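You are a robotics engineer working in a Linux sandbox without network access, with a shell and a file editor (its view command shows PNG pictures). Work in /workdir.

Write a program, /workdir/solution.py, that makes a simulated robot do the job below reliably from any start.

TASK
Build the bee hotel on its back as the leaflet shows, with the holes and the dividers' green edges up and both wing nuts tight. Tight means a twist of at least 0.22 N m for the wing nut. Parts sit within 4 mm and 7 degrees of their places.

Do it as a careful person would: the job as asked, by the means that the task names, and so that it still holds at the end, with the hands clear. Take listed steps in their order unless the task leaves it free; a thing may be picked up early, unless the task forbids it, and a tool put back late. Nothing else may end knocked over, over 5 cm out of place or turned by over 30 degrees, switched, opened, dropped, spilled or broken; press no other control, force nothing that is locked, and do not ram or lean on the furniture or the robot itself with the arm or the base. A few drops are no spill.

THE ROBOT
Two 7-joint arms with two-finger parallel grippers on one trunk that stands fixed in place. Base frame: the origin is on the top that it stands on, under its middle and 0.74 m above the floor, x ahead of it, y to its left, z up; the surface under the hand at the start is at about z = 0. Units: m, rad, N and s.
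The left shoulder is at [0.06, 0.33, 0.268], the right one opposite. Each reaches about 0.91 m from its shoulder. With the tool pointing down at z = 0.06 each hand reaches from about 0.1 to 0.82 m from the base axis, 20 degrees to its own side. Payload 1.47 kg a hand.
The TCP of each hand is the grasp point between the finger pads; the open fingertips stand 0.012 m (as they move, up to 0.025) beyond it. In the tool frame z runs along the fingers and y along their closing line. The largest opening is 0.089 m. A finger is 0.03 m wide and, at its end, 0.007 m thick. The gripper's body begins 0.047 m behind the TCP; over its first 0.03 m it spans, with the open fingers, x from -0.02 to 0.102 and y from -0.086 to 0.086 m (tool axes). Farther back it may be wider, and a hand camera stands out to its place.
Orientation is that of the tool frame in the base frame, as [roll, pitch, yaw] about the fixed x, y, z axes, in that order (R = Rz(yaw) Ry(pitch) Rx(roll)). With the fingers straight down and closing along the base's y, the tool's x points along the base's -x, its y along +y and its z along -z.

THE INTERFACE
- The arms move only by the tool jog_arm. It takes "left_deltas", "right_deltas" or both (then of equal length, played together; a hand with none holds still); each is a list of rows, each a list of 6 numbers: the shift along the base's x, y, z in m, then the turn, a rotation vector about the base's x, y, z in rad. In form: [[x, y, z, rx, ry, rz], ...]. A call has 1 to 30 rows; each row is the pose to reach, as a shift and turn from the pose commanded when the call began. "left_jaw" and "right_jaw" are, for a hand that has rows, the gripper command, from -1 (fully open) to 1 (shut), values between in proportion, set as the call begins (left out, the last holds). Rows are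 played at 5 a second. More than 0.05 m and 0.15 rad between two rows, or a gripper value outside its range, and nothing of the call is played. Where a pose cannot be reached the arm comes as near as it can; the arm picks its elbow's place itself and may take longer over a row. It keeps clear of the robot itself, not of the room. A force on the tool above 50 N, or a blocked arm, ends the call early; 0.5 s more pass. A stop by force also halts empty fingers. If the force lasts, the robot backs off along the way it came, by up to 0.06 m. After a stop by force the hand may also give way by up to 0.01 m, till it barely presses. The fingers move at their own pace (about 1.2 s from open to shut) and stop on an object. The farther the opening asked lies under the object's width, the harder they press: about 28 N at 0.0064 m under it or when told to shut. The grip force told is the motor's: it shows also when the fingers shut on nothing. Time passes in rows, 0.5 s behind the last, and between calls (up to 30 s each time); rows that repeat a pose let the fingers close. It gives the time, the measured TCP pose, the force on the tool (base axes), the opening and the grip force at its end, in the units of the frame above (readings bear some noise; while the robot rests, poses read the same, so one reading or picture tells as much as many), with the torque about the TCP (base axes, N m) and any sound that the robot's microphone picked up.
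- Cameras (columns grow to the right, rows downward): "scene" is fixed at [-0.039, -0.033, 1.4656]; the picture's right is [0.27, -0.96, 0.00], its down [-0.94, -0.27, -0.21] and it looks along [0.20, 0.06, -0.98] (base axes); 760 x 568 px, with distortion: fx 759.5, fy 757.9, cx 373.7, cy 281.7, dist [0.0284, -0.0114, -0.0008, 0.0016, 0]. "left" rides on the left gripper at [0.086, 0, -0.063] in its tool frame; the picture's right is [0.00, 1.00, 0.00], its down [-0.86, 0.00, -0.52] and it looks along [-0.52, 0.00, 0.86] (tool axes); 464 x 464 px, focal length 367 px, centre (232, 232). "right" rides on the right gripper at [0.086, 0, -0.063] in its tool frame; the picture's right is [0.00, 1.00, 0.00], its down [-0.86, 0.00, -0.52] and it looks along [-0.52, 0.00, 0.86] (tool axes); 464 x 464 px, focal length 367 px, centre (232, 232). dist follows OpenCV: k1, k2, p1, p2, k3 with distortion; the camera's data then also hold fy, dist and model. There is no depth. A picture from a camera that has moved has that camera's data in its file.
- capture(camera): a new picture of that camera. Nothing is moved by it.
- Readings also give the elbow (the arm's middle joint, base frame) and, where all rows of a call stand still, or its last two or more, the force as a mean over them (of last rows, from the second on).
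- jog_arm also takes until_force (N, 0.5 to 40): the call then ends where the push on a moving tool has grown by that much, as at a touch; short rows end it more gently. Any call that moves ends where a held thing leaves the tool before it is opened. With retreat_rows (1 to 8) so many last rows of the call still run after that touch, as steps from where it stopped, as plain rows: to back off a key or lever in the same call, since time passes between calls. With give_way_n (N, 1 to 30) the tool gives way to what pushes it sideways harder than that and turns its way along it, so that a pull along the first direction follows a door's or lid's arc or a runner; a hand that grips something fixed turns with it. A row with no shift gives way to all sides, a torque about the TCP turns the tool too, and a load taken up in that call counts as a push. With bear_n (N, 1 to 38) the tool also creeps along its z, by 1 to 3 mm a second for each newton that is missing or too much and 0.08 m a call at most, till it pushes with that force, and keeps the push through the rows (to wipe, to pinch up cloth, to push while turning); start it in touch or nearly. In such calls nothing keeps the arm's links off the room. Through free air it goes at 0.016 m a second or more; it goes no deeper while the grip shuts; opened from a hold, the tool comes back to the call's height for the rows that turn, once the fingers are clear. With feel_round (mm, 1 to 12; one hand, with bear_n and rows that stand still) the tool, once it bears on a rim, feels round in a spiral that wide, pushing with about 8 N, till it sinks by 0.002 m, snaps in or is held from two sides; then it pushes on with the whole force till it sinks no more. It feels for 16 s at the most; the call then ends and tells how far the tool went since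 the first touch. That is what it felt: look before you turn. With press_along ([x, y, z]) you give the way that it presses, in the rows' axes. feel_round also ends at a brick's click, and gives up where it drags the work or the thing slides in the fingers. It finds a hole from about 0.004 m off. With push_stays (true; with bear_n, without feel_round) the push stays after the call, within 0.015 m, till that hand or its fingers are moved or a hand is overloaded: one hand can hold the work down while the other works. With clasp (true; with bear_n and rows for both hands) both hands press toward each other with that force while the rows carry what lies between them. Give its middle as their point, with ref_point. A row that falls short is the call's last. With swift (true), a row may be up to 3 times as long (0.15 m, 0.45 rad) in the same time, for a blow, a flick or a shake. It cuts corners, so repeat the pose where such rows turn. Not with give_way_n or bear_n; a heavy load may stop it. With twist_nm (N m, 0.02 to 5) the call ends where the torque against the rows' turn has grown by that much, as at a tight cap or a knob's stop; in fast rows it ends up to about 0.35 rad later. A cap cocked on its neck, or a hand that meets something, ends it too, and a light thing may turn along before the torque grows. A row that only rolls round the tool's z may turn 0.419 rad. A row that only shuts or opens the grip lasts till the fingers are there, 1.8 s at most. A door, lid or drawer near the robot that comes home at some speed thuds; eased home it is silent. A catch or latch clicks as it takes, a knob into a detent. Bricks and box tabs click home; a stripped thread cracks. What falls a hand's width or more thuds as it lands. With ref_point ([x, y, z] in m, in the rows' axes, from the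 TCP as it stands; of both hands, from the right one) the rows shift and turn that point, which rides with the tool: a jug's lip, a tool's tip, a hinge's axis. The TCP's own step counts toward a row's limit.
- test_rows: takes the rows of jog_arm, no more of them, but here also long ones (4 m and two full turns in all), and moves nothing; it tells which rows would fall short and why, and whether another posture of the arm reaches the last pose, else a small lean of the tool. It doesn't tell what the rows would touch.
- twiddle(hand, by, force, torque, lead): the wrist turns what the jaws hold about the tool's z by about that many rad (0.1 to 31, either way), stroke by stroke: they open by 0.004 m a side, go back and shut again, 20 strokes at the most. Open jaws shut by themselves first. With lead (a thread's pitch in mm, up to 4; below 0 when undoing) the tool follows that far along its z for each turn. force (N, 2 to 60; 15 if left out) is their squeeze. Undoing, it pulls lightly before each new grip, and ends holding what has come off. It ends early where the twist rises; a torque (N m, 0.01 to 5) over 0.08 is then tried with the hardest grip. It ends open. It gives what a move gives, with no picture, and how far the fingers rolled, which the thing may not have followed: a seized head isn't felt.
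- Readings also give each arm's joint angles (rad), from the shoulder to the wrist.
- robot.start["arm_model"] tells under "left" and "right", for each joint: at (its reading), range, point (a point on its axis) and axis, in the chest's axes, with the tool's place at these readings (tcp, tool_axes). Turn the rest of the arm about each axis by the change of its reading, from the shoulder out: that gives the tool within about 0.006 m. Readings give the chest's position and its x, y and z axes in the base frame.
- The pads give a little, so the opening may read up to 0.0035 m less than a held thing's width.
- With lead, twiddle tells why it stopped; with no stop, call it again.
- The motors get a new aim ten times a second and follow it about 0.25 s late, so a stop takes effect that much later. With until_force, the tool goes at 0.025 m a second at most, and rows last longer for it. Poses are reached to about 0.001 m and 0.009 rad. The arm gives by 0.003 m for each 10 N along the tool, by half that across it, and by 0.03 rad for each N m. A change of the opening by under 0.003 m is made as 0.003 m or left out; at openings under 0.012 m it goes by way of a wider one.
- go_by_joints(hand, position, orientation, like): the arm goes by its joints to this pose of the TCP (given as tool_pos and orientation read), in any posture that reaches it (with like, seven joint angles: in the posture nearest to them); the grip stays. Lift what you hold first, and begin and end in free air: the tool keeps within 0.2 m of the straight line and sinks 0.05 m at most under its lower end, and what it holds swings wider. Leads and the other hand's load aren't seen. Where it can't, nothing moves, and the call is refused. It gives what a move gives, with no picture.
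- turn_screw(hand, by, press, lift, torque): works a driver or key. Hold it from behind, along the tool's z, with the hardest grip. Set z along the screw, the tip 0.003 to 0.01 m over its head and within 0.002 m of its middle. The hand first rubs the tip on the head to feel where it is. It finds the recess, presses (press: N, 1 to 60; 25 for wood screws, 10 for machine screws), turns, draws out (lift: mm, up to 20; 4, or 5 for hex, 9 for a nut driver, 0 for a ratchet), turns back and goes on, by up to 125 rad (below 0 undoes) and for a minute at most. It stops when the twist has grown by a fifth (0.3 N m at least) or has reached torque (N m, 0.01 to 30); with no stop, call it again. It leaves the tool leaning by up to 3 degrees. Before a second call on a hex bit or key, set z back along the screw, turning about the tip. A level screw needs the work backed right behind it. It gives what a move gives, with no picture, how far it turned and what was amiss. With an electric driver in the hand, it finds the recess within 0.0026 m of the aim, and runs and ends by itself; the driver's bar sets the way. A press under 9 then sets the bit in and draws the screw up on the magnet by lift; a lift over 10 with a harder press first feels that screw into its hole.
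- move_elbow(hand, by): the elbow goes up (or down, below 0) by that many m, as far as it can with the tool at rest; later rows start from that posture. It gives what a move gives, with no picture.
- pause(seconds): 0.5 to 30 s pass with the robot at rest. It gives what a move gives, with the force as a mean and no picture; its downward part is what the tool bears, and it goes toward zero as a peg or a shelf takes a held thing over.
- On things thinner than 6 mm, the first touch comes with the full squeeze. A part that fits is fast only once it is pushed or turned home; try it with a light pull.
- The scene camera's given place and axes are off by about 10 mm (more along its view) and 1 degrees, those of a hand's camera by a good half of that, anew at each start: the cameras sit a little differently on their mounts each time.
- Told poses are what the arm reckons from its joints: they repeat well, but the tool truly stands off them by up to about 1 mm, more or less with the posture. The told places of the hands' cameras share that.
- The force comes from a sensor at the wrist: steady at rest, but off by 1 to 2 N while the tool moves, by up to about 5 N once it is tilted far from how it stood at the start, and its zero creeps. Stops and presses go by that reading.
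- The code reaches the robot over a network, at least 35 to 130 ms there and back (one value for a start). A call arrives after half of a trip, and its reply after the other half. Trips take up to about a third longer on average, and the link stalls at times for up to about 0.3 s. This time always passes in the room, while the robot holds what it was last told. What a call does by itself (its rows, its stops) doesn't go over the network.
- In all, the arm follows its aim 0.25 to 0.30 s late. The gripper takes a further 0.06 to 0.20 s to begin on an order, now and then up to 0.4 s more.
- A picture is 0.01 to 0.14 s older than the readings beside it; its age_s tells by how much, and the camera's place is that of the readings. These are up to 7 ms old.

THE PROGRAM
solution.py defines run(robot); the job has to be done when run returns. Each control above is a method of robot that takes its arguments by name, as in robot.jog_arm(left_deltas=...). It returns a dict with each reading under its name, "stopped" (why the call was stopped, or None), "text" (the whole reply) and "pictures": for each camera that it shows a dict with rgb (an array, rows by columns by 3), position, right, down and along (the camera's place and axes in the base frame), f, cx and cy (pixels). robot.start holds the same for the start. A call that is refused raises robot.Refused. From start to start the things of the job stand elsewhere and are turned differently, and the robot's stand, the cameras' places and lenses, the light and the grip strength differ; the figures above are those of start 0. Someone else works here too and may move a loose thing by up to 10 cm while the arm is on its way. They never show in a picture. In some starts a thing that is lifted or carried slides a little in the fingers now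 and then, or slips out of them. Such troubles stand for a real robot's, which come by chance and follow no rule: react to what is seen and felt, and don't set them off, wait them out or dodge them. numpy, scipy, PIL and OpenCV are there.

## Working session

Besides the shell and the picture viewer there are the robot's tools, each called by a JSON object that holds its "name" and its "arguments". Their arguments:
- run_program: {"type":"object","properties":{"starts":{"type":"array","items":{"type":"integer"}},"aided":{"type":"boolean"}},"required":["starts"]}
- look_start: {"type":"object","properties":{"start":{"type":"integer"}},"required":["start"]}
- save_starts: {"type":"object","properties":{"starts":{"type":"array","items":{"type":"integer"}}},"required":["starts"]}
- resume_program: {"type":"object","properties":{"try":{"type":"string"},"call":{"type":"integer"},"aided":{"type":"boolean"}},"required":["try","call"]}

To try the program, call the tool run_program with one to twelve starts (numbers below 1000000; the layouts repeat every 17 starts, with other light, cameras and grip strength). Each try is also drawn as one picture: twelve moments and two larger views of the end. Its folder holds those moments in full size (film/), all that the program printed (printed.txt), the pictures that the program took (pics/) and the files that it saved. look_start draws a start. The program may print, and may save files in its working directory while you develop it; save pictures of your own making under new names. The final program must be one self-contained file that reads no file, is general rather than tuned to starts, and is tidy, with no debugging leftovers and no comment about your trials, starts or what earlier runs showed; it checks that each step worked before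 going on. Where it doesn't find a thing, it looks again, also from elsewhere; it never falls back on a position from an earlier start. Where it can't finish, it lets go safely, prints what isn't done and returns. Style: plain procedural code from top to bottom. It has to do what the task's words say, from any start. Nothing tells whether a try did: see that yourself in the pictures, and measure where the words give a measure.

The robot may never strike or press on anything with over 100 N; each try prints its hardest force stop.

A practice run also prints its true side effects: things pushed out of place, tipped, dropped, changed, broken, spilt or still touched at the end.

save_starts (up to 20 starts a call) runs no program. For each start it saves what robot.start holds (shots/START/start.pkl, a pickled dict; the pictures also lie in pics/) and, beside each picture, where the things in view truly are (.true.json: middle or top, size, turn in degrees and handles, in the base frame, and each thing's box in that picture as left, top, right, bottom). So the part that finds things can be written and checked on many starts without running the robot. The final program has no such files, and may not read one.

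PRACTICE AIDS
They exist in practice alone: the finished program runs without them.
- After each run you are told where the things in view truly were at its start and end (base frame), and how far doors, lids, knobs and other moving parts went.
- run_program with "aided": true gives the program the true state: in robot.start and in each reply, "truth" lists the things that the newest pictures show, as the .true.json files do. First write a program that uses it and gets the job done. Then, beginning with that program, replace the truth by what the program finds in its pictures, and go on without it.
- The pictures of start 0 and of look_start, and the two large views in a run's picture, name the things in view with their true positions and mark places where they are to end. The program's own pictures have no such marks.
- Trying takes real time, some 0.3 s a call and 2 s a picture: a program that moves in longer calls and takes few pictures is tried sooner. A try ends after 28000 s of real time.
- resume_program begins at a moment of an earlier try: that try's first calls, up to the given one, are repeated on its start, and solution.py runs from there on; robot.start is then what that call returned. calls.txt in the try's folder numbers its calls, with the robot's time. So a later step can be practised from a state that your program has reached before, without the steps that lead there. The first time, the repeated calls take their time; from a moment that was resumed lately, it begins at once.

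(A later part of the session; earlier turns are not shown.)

View /workdir/tmp/a.png

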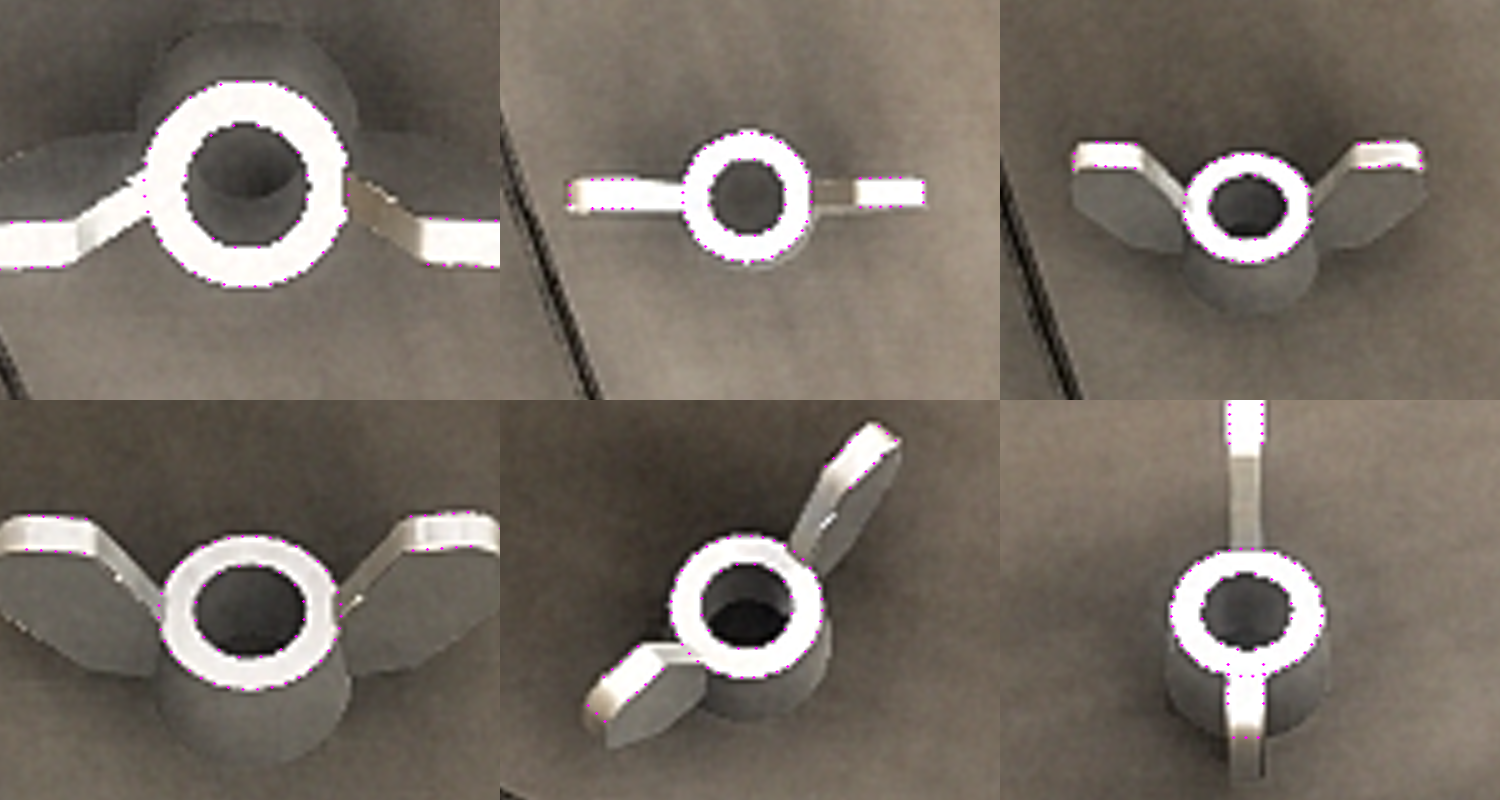

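```bash
cd /workdir && wc -l src/*.py && cat src/00_head.py src/10_shapes.py
```

```text
   99 src/00_head.py
  184 src/10_shapes.py
  192 src/20_vision.py
  176 src/25_find.py
  153 src/30_motion.py
  207 src/40_plan.py
  282 src/50_parts.py
   47 src/60_nuts.py
   48 src/90_run.py
 1388 total
"""Build the bee hotel: dividers, blocks, logs, cane bundles, mesh guard and two wing nuts.

Lengths are in metres and angles in radians. A pose is a 4 x 4 matrix in the base frame.
"""
import cv2
import numpy as np
from scipy.optimize import least_squares
from scipy.spatial.transform import Rotation
import pickle, time, traceback  #DEV

PI = np.pi
MM = 0.001
HANDS = ('left', 'right')
SHOULDER = {'left': np.array([0.06, 0.33, 0.268]), 'right': np.array([0.06, -0.33, 0.268])}
SIDE = {'left': 1, 'right': -1}
OTHER = {'left': 'right', 'right': 'left'}
FULL_OPENING = 0.0888
CAMERA = np.array([[0, -0.855931, -0.51709, 0.0862], [1, 0, 0, 0], [0, -0.51709, 0.855931, -0.0625], [0, 0, 0, 1]])

state = {}


class Trouble(Exception):
    """A step didn't work out."""


def log(*a):  #DEV
    a = [np.round(x, 4) if isinstance(x, (np.ndarray, float, np.floating)) else x for x in a]  #DEV
    if 'reading' not in state or state.get('offline'):  #DEV
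        return print(*a) if state.get('verbose') else None  #DEV
    with open('log.txt', 'a') as f:  #DEV
        print('%d %.0fs' % (state.get('calls', 0), state['reading']['time']), *a, file=f)  #DEV


# ---------------------------------------------------------------- poses

def wrap(angle, period=2 * PI):
    return (angle + period / 2) % period - period / 2


def norm(v):
    return float(np.linalg.norm(v))


def rigid(position=(0, 0, 0), turn=(0, 0, 0)):
    pose = np.eye(4)
    pose[:3, :3] = Rotation.from_rotvec(turn).as_matrix()
    pose[:3, 3] = position
    return pose


def flat(x, y, yaw, z=0.0):
    return rigid((x, y, z), (0, 0, yaw))


def inverse(pose):
    return np.linalg.inv(pose)


def apply(pose, points):
    return np.asarray(points) @ pose[:3, :3].T + pose[:3, 3]


def yaw_of(pose):
    return float(np.arctan2(pose[1, 0], pose[0, 0]))


def turn_of(pose):
    return Rotation.from_matrix(pose[:3, :3]).as_rotvec()


def shifted(pose, shift):
    return rigid(shift) @ pose


def at_height(pose, z):
    return shifted(pose, (0, 0, z - pose[2, 3]))


def tool_pose(position, heading, tilt=0.0):
    """Fingers down with the camera on the heading's side; a tilt swings the fingers that way."""
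    return rigid(position, (0, 0, heading)) @ rigid(turn=(PI, 0, 0)) @ rigid(turn=(0, tilt, 0))


def lean_and_heading(pose):
    """Split a tool's orientation into a lean from the vertical and a heading."""
    axis = np.cross([0, 0, -1.0], pose[:3, 2])
    lean = axis * np.arctan2(norm(axis), -pose[2, 2]) / max(norm(axis), 1e-9)
    return lean, yaw_of(rigid(turn=-lean) @ pose)


def azimuth(hand, position):
    return float(np.arctan2(position[1] - SHOULDER[hand][1], position[0] - SHOULDER[hand][0]))


def radius(hand, position):
    return norm(np.asarray(position)[:2] - SHOULDER[hand][:2])


# ---------------------------------------------------------------- the parts' shapes (given in mm)

def prism(outline, bottom, top):
    """A convex upright solid as planes; inside, every plane gives a value below zero."""
    outline = np.array(outline, float) * MM
    along = np.roll(outline, -1, 0) - outline
    normals = np.c_[along[:, 1], -along[:, 0]] / np.linalg.norm(along, axis=1)[:, None]
    normals *= np.sign(np.sum(normals * (outline - outline.mean(0)), 1))[:, None]
    sides = np.c_[normals, np.zeros(len(normals)), -np.sum(normals * outline, 1)]
    return np.vstack([sides, [0, 0, 1, -top * MM], [0, 0, -1, bottom * MM]])


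def rectangle(x0, x1, y0, y1):
    return [(x0, y0), (x1, y0), (x1, y1), (x0, y1)]


def circle(x, y, r, count=16):
    return [(x + r * np.cos(a), y + r * np.sin(a)) for a in np.arange(count) * 2 * PI / count]


def ring(r, count):
    return circle(0, 0, r, count)


def box(x0, x1, y0, y1, z0, z1):
    return prism(rectangle(x0, x1, y0, y1), z0, z1)


def loop(outline, z):
    return [((*a, z), (*b, z)) for a, b in zip(outline, outline[1:] + outline[:1])]


def uprights(outline, z0, z1):
    return [((*a, z0), (*a, z1)) for a in outline]


def make_shape(solids, lines, spacing=3.0):
    """Solids that hide things, and points with tangents along the edges that show in a picture."""
    points, tangents = [], []
    for a, b in np.array(lines, float):
        count = max(1, int(norm(b - a) / spacing))
        points.append(a + np.outer((np.arange(count) + 0.5) / count, b - a))
        tangents.append(np.tile((b - a) / norm(b - a), (count, 1)))
    return {'solids': solids, 'points': np.vstack(points) * MM, 'tangents': np.vstack(tangents)}


def placed(solids, pose):
    return [planes @ inverse(pose) for planes in solids]


def fingertip(width):
    """How far the fingers reach beyond the TCP; they swing on links as they shut."""
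    return -0.0298 + np.sqrt(0.055 ** 2 - (width / 2 - 0.009) ** 2)


def finger_solids(width):
    half, tip = width / 2 / MM, fingertip(width) / MM
    return [box(-17.5, 17.5, s * (half - 1.0), s * (half + thick), tip - 90, end)
            for s in (1, -1) for thick, end in ((11, tip + 1.5), (34, tip - 22))]


RIM, FLOOR, STUD_X, STUD_TOP = 74 * MM, 8 * MM, 104 * MM, 105 * MM


def case_shape(inner_edges):
    """The case on its back. Its origin is on the table under the middle of the cells; y points to the roof."""
    rim = rectangle(-92.9, 92.9, -64.7, 64.7)
    solids = [box(-92.9, 92.9, 53, 64.7, 0, 74.4), box(-92.9, 92.9, -64.7, -53, 0, 74.4),
              prism([(-93, 65), (93, 65), (0, 117)], 0, 70.4)]
    lines = loop(rim, 74.4) + loop([(92.9, 57), rim[1], rim[0], (-92.9, 57)], 0)[:3] + uprights(rim[:2], 3, 71)
    lines += loop(circle(0, 87.5, 8.8, 20), 70.4)
    for s in (1, -1):
        post = rectangle(s * 92.9, s * 114.9, -13.9, 13.9)
        roof = [(0, 127.5), (s * 110.2, 65.8), (s * 105.8, 57.8), (0, 117)]
        solids += [box(s * 81, s * 92.9, -64.7, 64.7, 0, 74.4), prism(post, 0, 80.2), prism(roof, 0, 82.1),
                   prism(circle(s * 104, 0, 3.3, 8), 0, 104.4)]
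        lines += loop(post, 80.2) + uprights(post[1:3], 3, 77) + loop(circle(s * 104, 0, 3.3, 10), 104.4)
        lines += loop(roof, 82.1)[:3] + loop(roof, 0)[:2] + uprights(roof[1:3], 3, 80)
        lines.append(((s * 5, 114.2, 70.4), (s * 85, 69.4, 70.4)))
        if inner_edges:
            lines += [((a, s * 53, 73.8), (b, s * 53, 73.8)) for a, b in ((-77, -34), (-22, 22), (34, 77))]
            lines += [((s * 81.1, a, 73.8), (s * 81.1, b, 73.8)) for a, b in ((-49, -6), (6, 49))]
            lines += uprights([(s * 81.1, 4.1), (s * 81.1, -4.1)] + [(x, s * 53) for x in (-32, -23.7, 23.7, 32)], 20, 68)
    return make_shape(solids, lines)


def fingers_shape(width):
    """The lower and the far edge of each finger pad, in the tool's frame."""
    tip = fingertip(width) / MM - 0.9
    return make_shape([], [edge for y in (width / 2 / MM, -width / 2 / MM) for edge in
                           (((-11, y, tip), (11, y, tip)), ((-14.5, y, tip - 3), (-14.5, y, tip - 17)))], 1.0)


def divider_shape(strips):
    """The green strips on top; their short ends count several times."""
    outlines = [loop(rectangle(a, b, -3.05, 3.05), 66) for a, b in strips]
    return make_shape([], [edge for outline in outlines for edge in outline[0::2] + 4 * outline[1::2]], 1.5)


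def insert_shape(outline, rim, centres, r):
    lines = [edge for x, y in centres for edge in loop(circle(x, y, r, 8), 65)]
    return make_shape([prism(outline, 0, 65)], lines + loop(rim, 65))


def guard_shape():
    solids = [box(-115, 115, -10, 10, 5, 17.5)]
    lines = loop(BAR, 19.5) + loop(FRAME, 5.5) + loop(WINDOW, 5.5)
    for s in (1, -1):
        solids += [box(-91, 91, s * 54, s * 65, 0, 5.5), box(s * 81.5, s * 91, -65, 65, 0, 5.5)]
        lines += 2 * loop(circle(s * 104, 0, 4.7, 12), 18)
    return make_shape(solids, lines)


def nut_shape(face):
    """A standing wing nut with its wings along x; face is the y of the wing faces that are seen."""
    lines = [((s * a[0], face, a[1]), (s * b[0], face, b[1])) for s in (1, -1) for a, b in zip(WING, WING[1:])]
    return make_shape([prism(ring(6.3, 12), 0, 11)], lines + (loop(ring(6.6, 16), 11) if face == 0 else []), 1.0)


def moved_shape(shape, pose):
    return {'solids': placed(shape['solids'], pose), 'points': apply(pose, shape['points']),
            'tangents': shape['tangents'] @ pose[:3, :3].T}


EMPTY_CASE, FILLED_CASE = case_shape(True), case_shape(False)
BAR, FRAME, WINDOW = rectangle(-115, 115, -10, 10), rectangle(-91, 91, -65, 65), rectangle(-81.4, 81.4, -53.7, 53.7)
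LONG_STRIPS, SHORT_STRIPS = [(-84.2, -33.3), (-22.8, 22.8), (33.3, 84.2)], [(-56, 56)]
SQUARE, ROUND = rectangle(-23.4, 23.4, -23.4, 23.4), ring(23.5, 16)
BLOCK_HOLES = [(x, y) for x in (-13.45, 0, 13.45) for y in (-13.45, 0, 13.45)]
LOG_HOLES = [(0, 0)] + ring(12.17, 6)
CANES = [(0, 0)] + ring(9.37, 6) + ring(18.53, 12)
WING = [(8.6, 3.0), (13.1, 4.4), (18.9, 13.3), (18.3, 19.3), (16, 21.1), (11, 20.4), (7, 12.5)]
LAID_DOWN = rigid((0, 10.5 * MM, 8 * MM), (PI / 2, 0, 0))
ROOF = [(0, 128.5), (111, 66), (105, 57), (0, 116), (-105, 57), (-111, 66)]
NUT_OUTLINE = [(s * x, 10.5 - z) for s in (1, -1) for x, z in ([(8, 0)] + WING)[::s]]


def kind_of(shape, size, period, channel, level, pixel, turns, pattern, least, foot=0, bulk=None):
    """size: length, width and height. period: the turn after which it looks the same. foot: the height it stands at.
    pattern: outlines, seen from above at the given level, with the value that the channel has inside them.
    least: the match of the pattern and the share of edges from which on it counts as seen."""
    x, y, z = size[0] / 2, size[1] / 2, size[2]
    hull = make_shape([], loop(rectangle(-x, x, -y, y), 0) + loop(rectangle(-x, x, -y, y), z), 10)['points']
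    return {'shape': shape, 'hull': hull, 'height': z * MM, 'period': period, 'channel': channel, 'level': level * MM,
            'pixel': pixel, 'turns': turns, 'pattern': pattern, 'least': least, 'foot': foot * MM,
            'bulk': [box(-x, x, -y, y, 0, z)] if bulk is None else bulk}


def holes(centres, r, value=0):
    return [(circle(x, y, r), value) for x, y in centres]


KINDS = {
    'case': kind_of(FILLED_CASE, (230, 130, 105), 2 * PI, 'red', 78, 4, 60,
                    [(rectangle(-125, 125, -65, 145), 0), (ROOF, 1)], (0.6, 0.7),
                    bulk=FILLED_CASE['solids'] + [box(-93, 93, -65, 65, 0, 74)]),
    'leaflet': kind_of(None, (430, 210, 275), 2 * PI, 'paper', 0, 5, 120,
                       [(rectangle(-240, 240, -30, 20), 0), (rectangle(-213, 213, 0, 20), 1)], (0.6, 0),
                       bulk=[np.vstack([box(-215, 215, -5, 210, 0, 275), [0, -0.81, 0.587, -0.008]])]),
    'guard': kind_of(guard_shape(), (230, 130, 20), PI, 'green', 9, 3, 36,
                     [(rectangle(-125, 125, -78, 78), 0), (FRAME, 1), (WINDOW, 0), (BAR, 1)], (0.65, 0.8),
                     bulk=guard_shape()['solids'] + [prism(BAR, 5, 20)]),
    'long divider': kind_of(divider_shape(LONG_STRIPS), (168, 6, 66), PI, 'green', 66, 2, 72,
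                            [(rectangle(-100, 100, -13, 13), 0)] + [(rectangle(*s, -4, 4), 1) for s in LONG_STRIPS],
                            (0.83, 0.75), foot=6),
    'short divider': kind_of(divider_shape(SHORT_STRIPS), (112, 6, 66), PI, 'green', 66, 2, 72,
                             [(rectangle(-84, 84, -13, 13), 0), (rectangle(-56, 56, -4, 4), 1)], (0.86, 0.75), foot=6),
    'block': kind_of(insert_shape(SQUARE, SQUARE, BLOCK_HOLES, 3.47), (47, 47, 65), PI / 2, 'light', 65, 1.25, 12,
                     [(ring(22.8, 24), 1)] + holes(BLOCK_HOLES, 3.5), (0.6, 0.87)),
    'log': kind_of(insert_shape(ROUND, ring(21.24, 36), LOG_HOLES, 3.78), (40, 40, 65), PI / 3, 'light', 65, 1.25, 8,
                   [(ring(24, 24), 0), (ring(21.3, 24), 1)] + holes(LOG_HOLES, 3.8), (0.6, 0.87),
                   bulk=[prism(ROUND, 0, 65)]),
    'cane bundle': kind_of(insert_shape(ROUND, [], CANES, 3.09), (40, 40, 65), PI / 3, 'light', 65, 1.25, 12,
                           [(ring(22, 24), 0.5)] + holes(CANES, 4.7, 1) + holes(CANES, 3), (0.45, 0.87),
                           bulk=[prism(ROUND, 0, 65)]),
    'lying nut': kind_of(moved_shape(nut_shape(1), LAID_DOWN), (38, 22, 16), 2 * PI, 'metal', 9, 1.5, 30,
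                         [(ring(27, 24), 0), (NUT_OUTLINE, 1)], (0.6, 0.85)),
    'standing nut': kind_of(nut_shape(0), (38, 16, 21), PI, 'metal', 12, 1.5, 15,
                            [(ring(27, 24), 0), (rectangle(-18, 18, -4, 4), 1), (ring(7, 12), 1)], (0.4, 0.75)),
}
DIVIDERS, INSERTS = ('long divider', 'short divider'), ('block', 'log', 'cane bundle')
NUTS = ('lying nut', 'standing nut')
```

```bash
cd /workdir && cat src/20_vision.py src/25_find.py
```

```text
# ---------------------------------------------------------------- pictures

def make_view(picture, hand, tool, width):
    """A hand's picture with the tool's pose; the camera's axes are told more finely than the tool's."""
    left, _, right = np.linalg.svd(np.array([picture['right'], picture['down'], picture['along']]).T)
    tool = rigid(tool[:3, 3])
    tool[:3, :3] = left @ right @ CAMERA[:3, :3].T
    image = cv2.GaussianBlur(picture['rgb'].astype(np.float32), (0, 0), 0.6)
    return {'image': image, 'hand': hand, 'tool': tool, 'width': width,
            'focal': picture['f'], 'centre': np.array([picture['cx'], picture['cy']]) - 0.5}


def camera_of(view):
    return view['tool'] @ state['mount'][view['hand']]


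def project(view, points, camera=None):
    seen = apply(inverse(camera_of(view) if camera is None else camera), points)
    return view['centre'] + view['focal'] * seen[..., :2] / np.maximum(seen[..., 2:], 0.005)


def pixel_rays(view, pixels):
    camera = camera_of(view)
    pixels = (np.asarray(pixels, float) - view['centre']) / view['focal']
    return camera[:3, 3], np.concatenate([pixels, np.ones_like(pixels[..., :1])], -1) @ camera[:3, :3].T


def on_level(view, pixels, z):
    origin, rays = pixel_rays(view, pixels)
    return origin + rays * (z - origin[2]) / np.minimum(rays[..., 2:], -0.02)


def sample(image, pixels):
    pixels = np.asarray(pixels, np.float32)
    return cv2.remap(image, pixels[..., 0], pixels[..., 1], cv2.INTER_LINEAR, borderMode=cv2.BORDER_REPLICATE)


def hidden(origin, points, solids):
    """Which points lie behind one of the solids, as seen from the origin."""
    result = np.zeros(len(points), bool)
    for planes in solids:
        height = planes[:, :3] @ origin + planes[:, 3] + 0.2 * MM
        slope = (points - origin) @ planes[:, :3].T
        share = -height / np.where(np.abs(slope) < 1e-12, 1e-12, slope)
        enter = np.max(np.where(slope <= -1e-12, share, 0), 1)
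        leave = np.min(np.where(slope > -1e-12, share, 1), 1)
        result |= enter < leave
    return result


def in_sight(view, points, solids=(), border=3):
    pixels = project(view, points)
    size = np.array(view['image'].shape[1::-1])
    fingers = placed(finger_solids(view['width']), view['tool']) if view['width'] is not None else []
    inside = np.all((pixels > border) & (pixels < size - 1 - border), 1)
    return inside & ~hidden(camera_of(view)[:3, 3], points, fingers + list(solids))


# ---------------------------------------------------------------- fitting shapes to edges

def edge_profiles(view, shape, pose, span, blockers):
    """Edge strength across each visible edge of the shape, in half pixels up to span to both sides."""
    points = apply(pose, shape['points'])
    keep = in_sight(view, points, placed(shape['solids'], pose) + list(blockers))
    pixels = project(view, points)
    along = project(view, apply(pose, shape['points'] + shape['tangents'] * MM)) - pixels
    length = np.linalg.norm(along, axis=1)
    keep &= length > 0.3 * np.median(length)
    if keep.sum() < 4:
        return None
    pixels, along = pixels[keep], along[keep] / length[keep, None]
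    across = along[:, ::-1] * [1, -1]
    offsets = np.arange(-2 * span - 2, 2 * span + 3) / 2
    grid = pixels[:, None] + across[:, None] * offsets[None, :, None]
    colours = sum(sample(view['image'], grid + along[:, None] * s) for s in (-1, 0, 1)) / 3
    strength = np.linalg.norm(colours[:, 2:] - colours[:, :-2], axis=2)
    return {'view': view, 'index': np.flatnonzero(keep), 'points': shape['points'][keep], 'pixels': pixels,
            'across': across, 'offsets': offsets[1:-1], 'strength': strength}


def pick_edges(profile, span):
    """Take the strong edge nearest to where each point is expected."""
    strength, offsets = profile['strength'], profile['offsets'][1:-1]
    before, here, after = strength[:, :-2], strength[:, 1:-1], strength[:, 2:]
    merit = np.where((here >= before) & (here > after), here, 0) * np.exp(-(offsets / span) ** 2)
    rows, best = np.arange(len(here)), merit.argmax(1)
    before, here, after = before[rows, best], here[rows, best], after[rows, best]
    profile['miss'] = offsets[best] + 0.25 * (after - before) / np.maximum(2 * here - before - after, 1e-6)
    profile['weight'] = np.clip((here - 3) / 15, 0, 1) * (merit[rows, best] > 0)
    profile['target'] = np.sum(profile['pixels'] * profile['across'], 1) + profile['miss']
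    return profile


def edge_misses(profile, pose, camera=None):
    pixels = project(profile['view'], apply(pose, profile['points']), camera)
    return np.sum(pixels * profile['across'], 1) - profile['target']


def robust_step(misses, weights, scales, softness):
    """One robust least-squares solution; scales hold each unknown near zero."""
    count = len(scales)
    start = misses(np.zeros(count))
    slopes = np.stack([(misses(step * 1e-5) - start) / 1e-5 for step in np.eye(count)], 1)
    change = np.zeros(count)
    for _ in range(8):
        weight = weights / (1 + ((start + slopes @ change) / softness) ** 2) ** 2
        normal = slopes.T @ (slopes * weight[:, None]) + np.diag(1 / np.asarray(scales) ** 2)
        change = -np.linalg.solve(normal, slopes.T @ (weight * start))
    return change


def nudged(pose, axes, amounts):
    """The pose shifted along (0 to 2) and turned about (3 to 5) its own axes."""
    change = np.zeros(6)
    change[list(axes)] = amounts
    return pose @ rigid(change[:3], change[3:])


def search_pose(view, shape, pose, ranges, blockers=()):
    """Try a grid of small changes, given as {axis: (reach, step)}, and keep the one whose edges match best."""
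    outline = edge_profiles(view, shape, pose, 0, blockers)
    if outline is None:
        return pose
    steps = [np.arange(-round(reach / step), round(reach / step) + 1) * step for reach, step in ranges.values()]
    grid = np.zeros((np.prod([len(step) for step in steps]), 6))
    grid[:, list(ranges)] = np.stack(np.meshgrid(*steps), -1).reshape(-1, len(ranges))
    dx, dy = (cv2.Sobel(view['image'], cv2.CV_32F, *order) / 8 for order in ((1, 0), (0, 1)))
    power = np.sum(dx * dx + dy * dy, 2) + 1e-6
    weight = np.tanh(np.maximum(np.sqrt(power) - 3, 0) / 20) / power
    directions = np.dstack([np.sum(dx * dx - dy * dy, 2) * weight, np.sum(2 * dx * dy, 2) * weight])
    step_in_pixels = ranges[0][1] * view['focal'] / norm(apply(pose, outline['points'].mean(0)) - camera_of(view)[:3, 3])
    directions = cv2.GaussianBlur(directions.astype(np.float32), (0, 0), max(0.8, 0.5 * step_in_pixels))
    x, y = outline['across'].T
    wanted, scores = np.c_[x * x - y * y, 2 * x * y], []
    for part in np.array_split(grid, len(grid) // 500 + 1):
        points = outline['points'] @ Rotation.from_rotvec(part[:, 3:]).as_matrix().transpose(0, 2, 1) + part[:, None, :3]
        scores.append(np.sum(sample(directions, project(view, apply(pose, points))) * wanted, (1, 2)))
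    offset = np.sum((grid[:, list(ranges)] / [reach for reach, _ in ranges.values()]) ** 2, 1)
    return nudged(pose, range(6), grid[np.argmax(np.concatenate(scores) - 0.01 * offset)])


def fit_pose(view, shape, pose, axes, blockers=(), spans=(3, 2, 2), firm=()):
    """Refine the pose along the given axes, and a little along the firm ones. Also returns the share of points
    that lie on an edge."""
    scales = [0.004 if a < 3 else 0.08 for a in axes] + [0.0001 if a < 3 else 0.001 for a in firm]
    axes, share = list(axes) + list(firm), 0.0
    for span in spans:
        profile = edge_profiles(view, shape, pose, span, blockers)
        if profile is None:
            return pose, 0.0
        weights = pick_edges(profile, span)['weight']
        change = robust_step(lambda change: edge_misses(profile, nudged(pose, axes, change)), weights, scales, span * 0.7)
        pose = nudged(pose, axes, change)
        share = float(np.sum(weights * (np.abs(edge_misses(profile, pose)) < 1.0)) / max(len(weights), 20))
    return pose, share


def calibrate_camera(views, case):
    """Find where the camera truly sits on its hand, from views of the case and of the open fingers."""
    if len(views) < 3:
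        raise Trouble('the case cannot be seen from enough sides')
    hand = views[0]['hand']
    state['mount'][hand] = CAMERA
    fingers = fingers_shape(views[0]['width'])
    bare = [dict(view, tool=np.eye(4), width=None) for view in views]
    first = []
    for view in views:
        pose = search_pose(view, EMPTY_CASE, case, {0: (0.022, 0.002), 1: (0.022, 0.002), 2: (0.012, 0.004), 5: (0.06, 0.02)})
        pose, share = fit_pose(view, EMPTY_CASE, pose, range(6), spans=(4, 3, 2))
        if share > 0.55:
            first.append(pick_edges(edge_profiles(view, EMPTY_CASE, pose, 2, ()), 2))
    if len(first) < 3:
        raise Trouble('the case is not seen well enough to check the %s camera' % hand)
    for softness, finger_span in ((20, 0), (6, 0), (2, 0), (2, 6), (2, 3), (1.5, 2)):
        on_case = first if softness > 2 else [pick_edges(edge_profiles(p['view'], EMPTY_CASE, case, 2, ()), 2) for p in first]
        on_fingers = [edge_profiles(view, fingers, np.eye(4), finger_span, ()) for view in bare if finger_span]
        on_fingers = [pick_edges(p, finger_span) for p in on_fingers if p is not None]
        slack = softness / max(finger_span, softness)

        def misses(change):
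            mount = nudged(state['mount'][hand], range(6), change[:6])
            pose = nudged(case, (0, 1, 5), change[6:])
            return np.concatenate([edge_misses(p, pose, p['view']['tool'] @ mount) for p in on_case]
                                  + [edge_misses(p, np.eye(4), mount) * slack for p in on_fingers])

        weights = np.concatenate([p['weight'] for p in on_case] + [4 * p['weight'] for p in on_fingers])
        change = robust_step(misses, weights, [0.01] * 3 + [0.02] * 3 + [0.02, 0.02, 0.1], softness)
        state['mount'][hand] = nudged(state['mount'][hand], range(6), change[:6])
        case = nudged(case, (0, 1, 5), change[6:])
    return case


# ---------------------------------------------------------------- finding things

def table_colour(view):
    """The colour of the bare table, which is darker than all that stands on it."""
    grid = np.stack(np.meshgrid(np.arange(0.05, 0.7, 0.008), np.arange(-0.58, 0.58, 0.008), [0.0]), -1).reshape(-1, 3)
    grid = grid[in_sight(view, grid)]
    if len(grid) < 50:
        return np.median(view['image'], (0, 1)) + 1
    colours = sample(view['image'], project(view, grid)[None])[0]
    order = np.argsort(colours.sum(1))
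    return np.median(colours[order[len(order) // 10:len(order) * 4 // 10]], 0) + 1


def channel(view, name):
    """A picture of how red, green, light, papery or metallic each pixel is."""
    if 'balanced' not in view:
        table = table_colour(view)
        cast = state['cast'].get(view['hand'], table / table.mean())
        view['balanced'] = (view['image'] / cast / table.mean()).astype(np.float32)
    red, green, blue = cv2.split(view['balanced'])
    light = (red + green + blue) / 3
    redness, yellowness = (red - green) / (red + green + 0.3), (green - blue) / (green + blue + 0.3)
    colourless = np.clip((0.16 - np.hypot(redness, yellowness)) / 0.07, 0, 1)
    if name == 'red':
        return np.clip((redness - 0.5 * yellowness - 0.07) / 0.08, 0, 1)
    if name == 'green':
        return np.clip((-redness - 0.03) / 0.06, 0, 1)
    if name == 'paper':
        return np.clip((light - 1.7) / 0.4, 0, 1) * colourless
    if name == 'metal':
        return np.clip((light - 1.25) / 0.6, 0, 1) * colourless
    return light / 2


def edge_view(view, name):
    """The picture in which this kind's edges show best: for dividers, green against all else."""
    if name not in DIVIDERS:
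        return view
    balanced = view['image'] / state['cast'][view['hand']]
    return dict(view, image=np.repeat(balanced[..., 1:2] - balanced[..., :1], 3, 2).astype(np.float32))


def templates(kind):
    """The kind's pattern at each turn: (yaw, mask, values with a mean of zero and a length of one)."""
    if 'templates' not in kind:
        kind['templates'] = []
        half = int(max(norm(p) for p in kind['pattern'][0][0]) / kind['pixel']) + 1
        size = 2 * half + 1
        for yaw in np.arange(kind['turns']) * kind['period'] / kind['turns']:
            fine = np.zeros((4 * size, 4 * size, 2), np.float32)
            for outline, value in kind['pattern']:
                corners = np.array(outline) @ flat(0, 0, yaw)[:2, :2].T / kind['pixel']
                cv2.fillPoly(fine, [np.rint(((corners + half) * 4 + 1.5) * 16).astype(np.int32)], (1, value), shift=4)
            cover, values = cv2.split(cv2.resize(fine, (size, size), interpolation=cv2.INTER_AREA))
            mask = (cover > 0.9).astype(np.float32)
            values = cv2.GaussianBlur(values, (0, 0), 0.7) / (cv2.GaussianBlur(cover, (0, 0), 0.7) + 1e-6)
            values = (values - np.average(values, weights=mask)) * mask
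            kind['templates'].append((yaw, mask, values / np.linalg.norm(values)))
    return kind['templates']


def matches(view, name, near, reach, foot):
    """Poses at which the picture looks like this kind of thing from above, as (score, pose), the best first."""
    kind = KINDS[name]
    level, pixel = foot + kind['level'], kind['pixel'] * MM
    blur = max(0.3, 0.4 * pixel * view['focal'] / (camera_of(view)[2, 3] - level))
    picture = cv2.GaussianBlur(channel(view, kind['channel']), (0, 0), blur)
    margin = len(templates(kind)[0][1]) * pixel / 2
    centre, extent = ((0.38, 0), (0.42, 0.68)) if near is None else (near[:2], reach + margin)
    spots = on_level(view, np.argwhere(picture[::2, ::2] > 0.7)[:, ::-1] * 2, level)[:, :2]
    spots = spots[np.all(np.abs(spots - centre) < extent, 1)]
    if len(spots) < 6:
        return []
    xs, ys = (np.arange(low - margin, high + margin, pixel) for low, high in zip(spots.min(0), spots.max(0)))
    grid = np.stack(np.meshgrid(xs, ys, [level]), -1)[:, :, 0]
    coarse = grid[::4, ::4]
    seen = in_sight(view, coarse.reshape(-1, 3)).reshape(coarse.shape[:2]).astype(np.float32)
    plan = (sample(picture, project(view, grid)) * cv2.resize(seen, grid.shape[1::-1])).astype(np.float32)

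    def correlate(a, b):
        return cv2.filter2D(a, -1, b, borderType=cv2.BORDER_CONSTANT)

    best, yaws = np.full(plan.shape, -1.0), np.zeros(plan.shape)
    for yaw, mask, values in templates(kind):
        if yaw == 0 or len(kind['pattern'][0][0]) == 4:
            spread = correlate(plan * plan, mask) - correlate(plan, mask) ** 2 / mask.sum()
            spread = np.sqrt(np.maximum(spread, 0) + mask.sum() * 0.07 ** 2)
        score = correlate(plan, values) / spread
        yaws[score > best] = yaw
        best = np.maximum(best, score)
    if near is not None:
        best[np.linalg.norm(grid[..., :2] - centre, axis=2) > reach] = -1
    found = []
    while best.max() > kind['least'][0] and len(found) < 6:
        at = np.unravel_index(best.argmax(), best.shape)
        found.append((float(best[at]), flat(*grid[at][:2], yaws[at], foot)))
        best[np.linalg.norm(grid - grid[at], axis=2) < 0.028] = -1
    return found


def things(*names):
    return [thing for thing in state['things'] if thing['kind'] in names]


def bulk_of(some):
    return [solid for thing in some for solid in placed(KINDS[thing['kind']]['bulk'], thing['pose'])]


def forget(thing):
    state['things'] = [other for other in state['things'] if other is not thing]


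def locate(view, name, pose, reach, step, blockers=()):
    """The upright pose near this one that fits the picture best, and the share of edges that fit."""
    view, shape = edge_view(view, name), KINDS[name]['shape']
    pose = search_pose(view, shape, pose, {0: (reach, step), 1: (reach, step), 5: (0.075, 0.015)}, blockers)
    return fit_pose(view, shape, pose, (0, 1, 5), blockers)


def recognise(view, name, near=None, reach=0.13, foot=None):
    """Where things of this kind stand in the picture, by their pattern and then by their edges."""
    kind, found = KINDS[name], []
    larger = {'case', 'leaflet', 'guard', 'long divider'} - {name} if foot is None and name != 'case' else ()
    screens = bulk_of(things(*larger))
    for score, pose in matches(view, name, near, reach, kind['foot'] if foot is None else foot):
        if hidden(camera_of(view)[:3, 3], apply(pose, [(0, 0, kind['level'] - 3 * MM)]), screens)[0]:
            continue
        step = kind['pixel'] * MM / 2
        pose, share = locate(view, name, pose, 6 * step, step, screens)
        log('     seen', name, score, share, pose[:2, 3], yaw_of(pose))  #DEV
        if share > kind['least'][1] and all(norm((pose - other)[:2, 3]) > 0.02 for other in found):
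            found.append(pose)
    return found


def nearest_turn(pose, like, period):
    """The same place, turned by whole periods to be nearest to a known pose."""
    turn = yaw_of(inverse(pose) @ like)
    return pose @ flat(0, 0, turn - wrap(turn, period))


def note(view, names, near=None, reach=0.13):
    """Enter what the picture shows in the list of loose things. Returns the things that were seen."""
    seen = []
    for name in names:
        for pose in recognise(view, name, near, reach):
            same = [thing for thing in things(*(NUTS if name in NUTS else [name]))
                    if name in ('case', 'guard', 'long divider') or norm((thing['pose'] - pose)[:2, 3]) < 0.025]
            if not same:
                same = [{'kind': name, 'pose': pose}]
                state['things'] += same
            if not any(thing is same[0] for thing in seen):
                same[0].update(kind=name, pose=nearest_turn(pose, same[0]['pose'], KINDS[name]['period']))
                seen.append(same[0])
    return seen


def note_leaflet(views):
    """The leaflet leans away from the robot; take the lower edge above which most paper is seen."""
    sheet = np.array([(x, 0.587 * s, 0.81 * s) for x in np.linspace(-0.2, 0.2, 21) for s in np.linspace(0.02, 0.3, 10)])
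    beside = np.array([(x, 0.587 * s, 0.81 * s) for x in (-0.24, -0.23, 0.23, 0.24) for s in np.linspace(0.02, 0.3, 20)])
    papers = [channel(view, 'paper') for view in views]

    def paper_at(points):
        values = [sample(paper, project(view, points)[None])[0][in_sight(view, points)] for view, paper in zip(views, papers)]
        return np.concatenate(values + [[0]]).mean()

    poses = [pose for view in views for _, pose in matches(view, 'leaflet', np.array([0.55, 0]), 0.35, 0)
             if abs(wrap(yaw_of(pose) + PI / 2)) < 0.6]
    scores = [paper_at(apply(pose, sheet)) - paper_at(apply(pose, beside)) for pose in poses]
    log('   leaflet', max(scores + [0]))  #DEV
    if poses and max(scores) > 0.2:
        state['things'] = [thing for thing in state['things'] if thing['kind'] != 'leaflet']
        state['things'].append({'kind': 'leaflet', 'pose': poses[int(np.argmax(scores))]})
```

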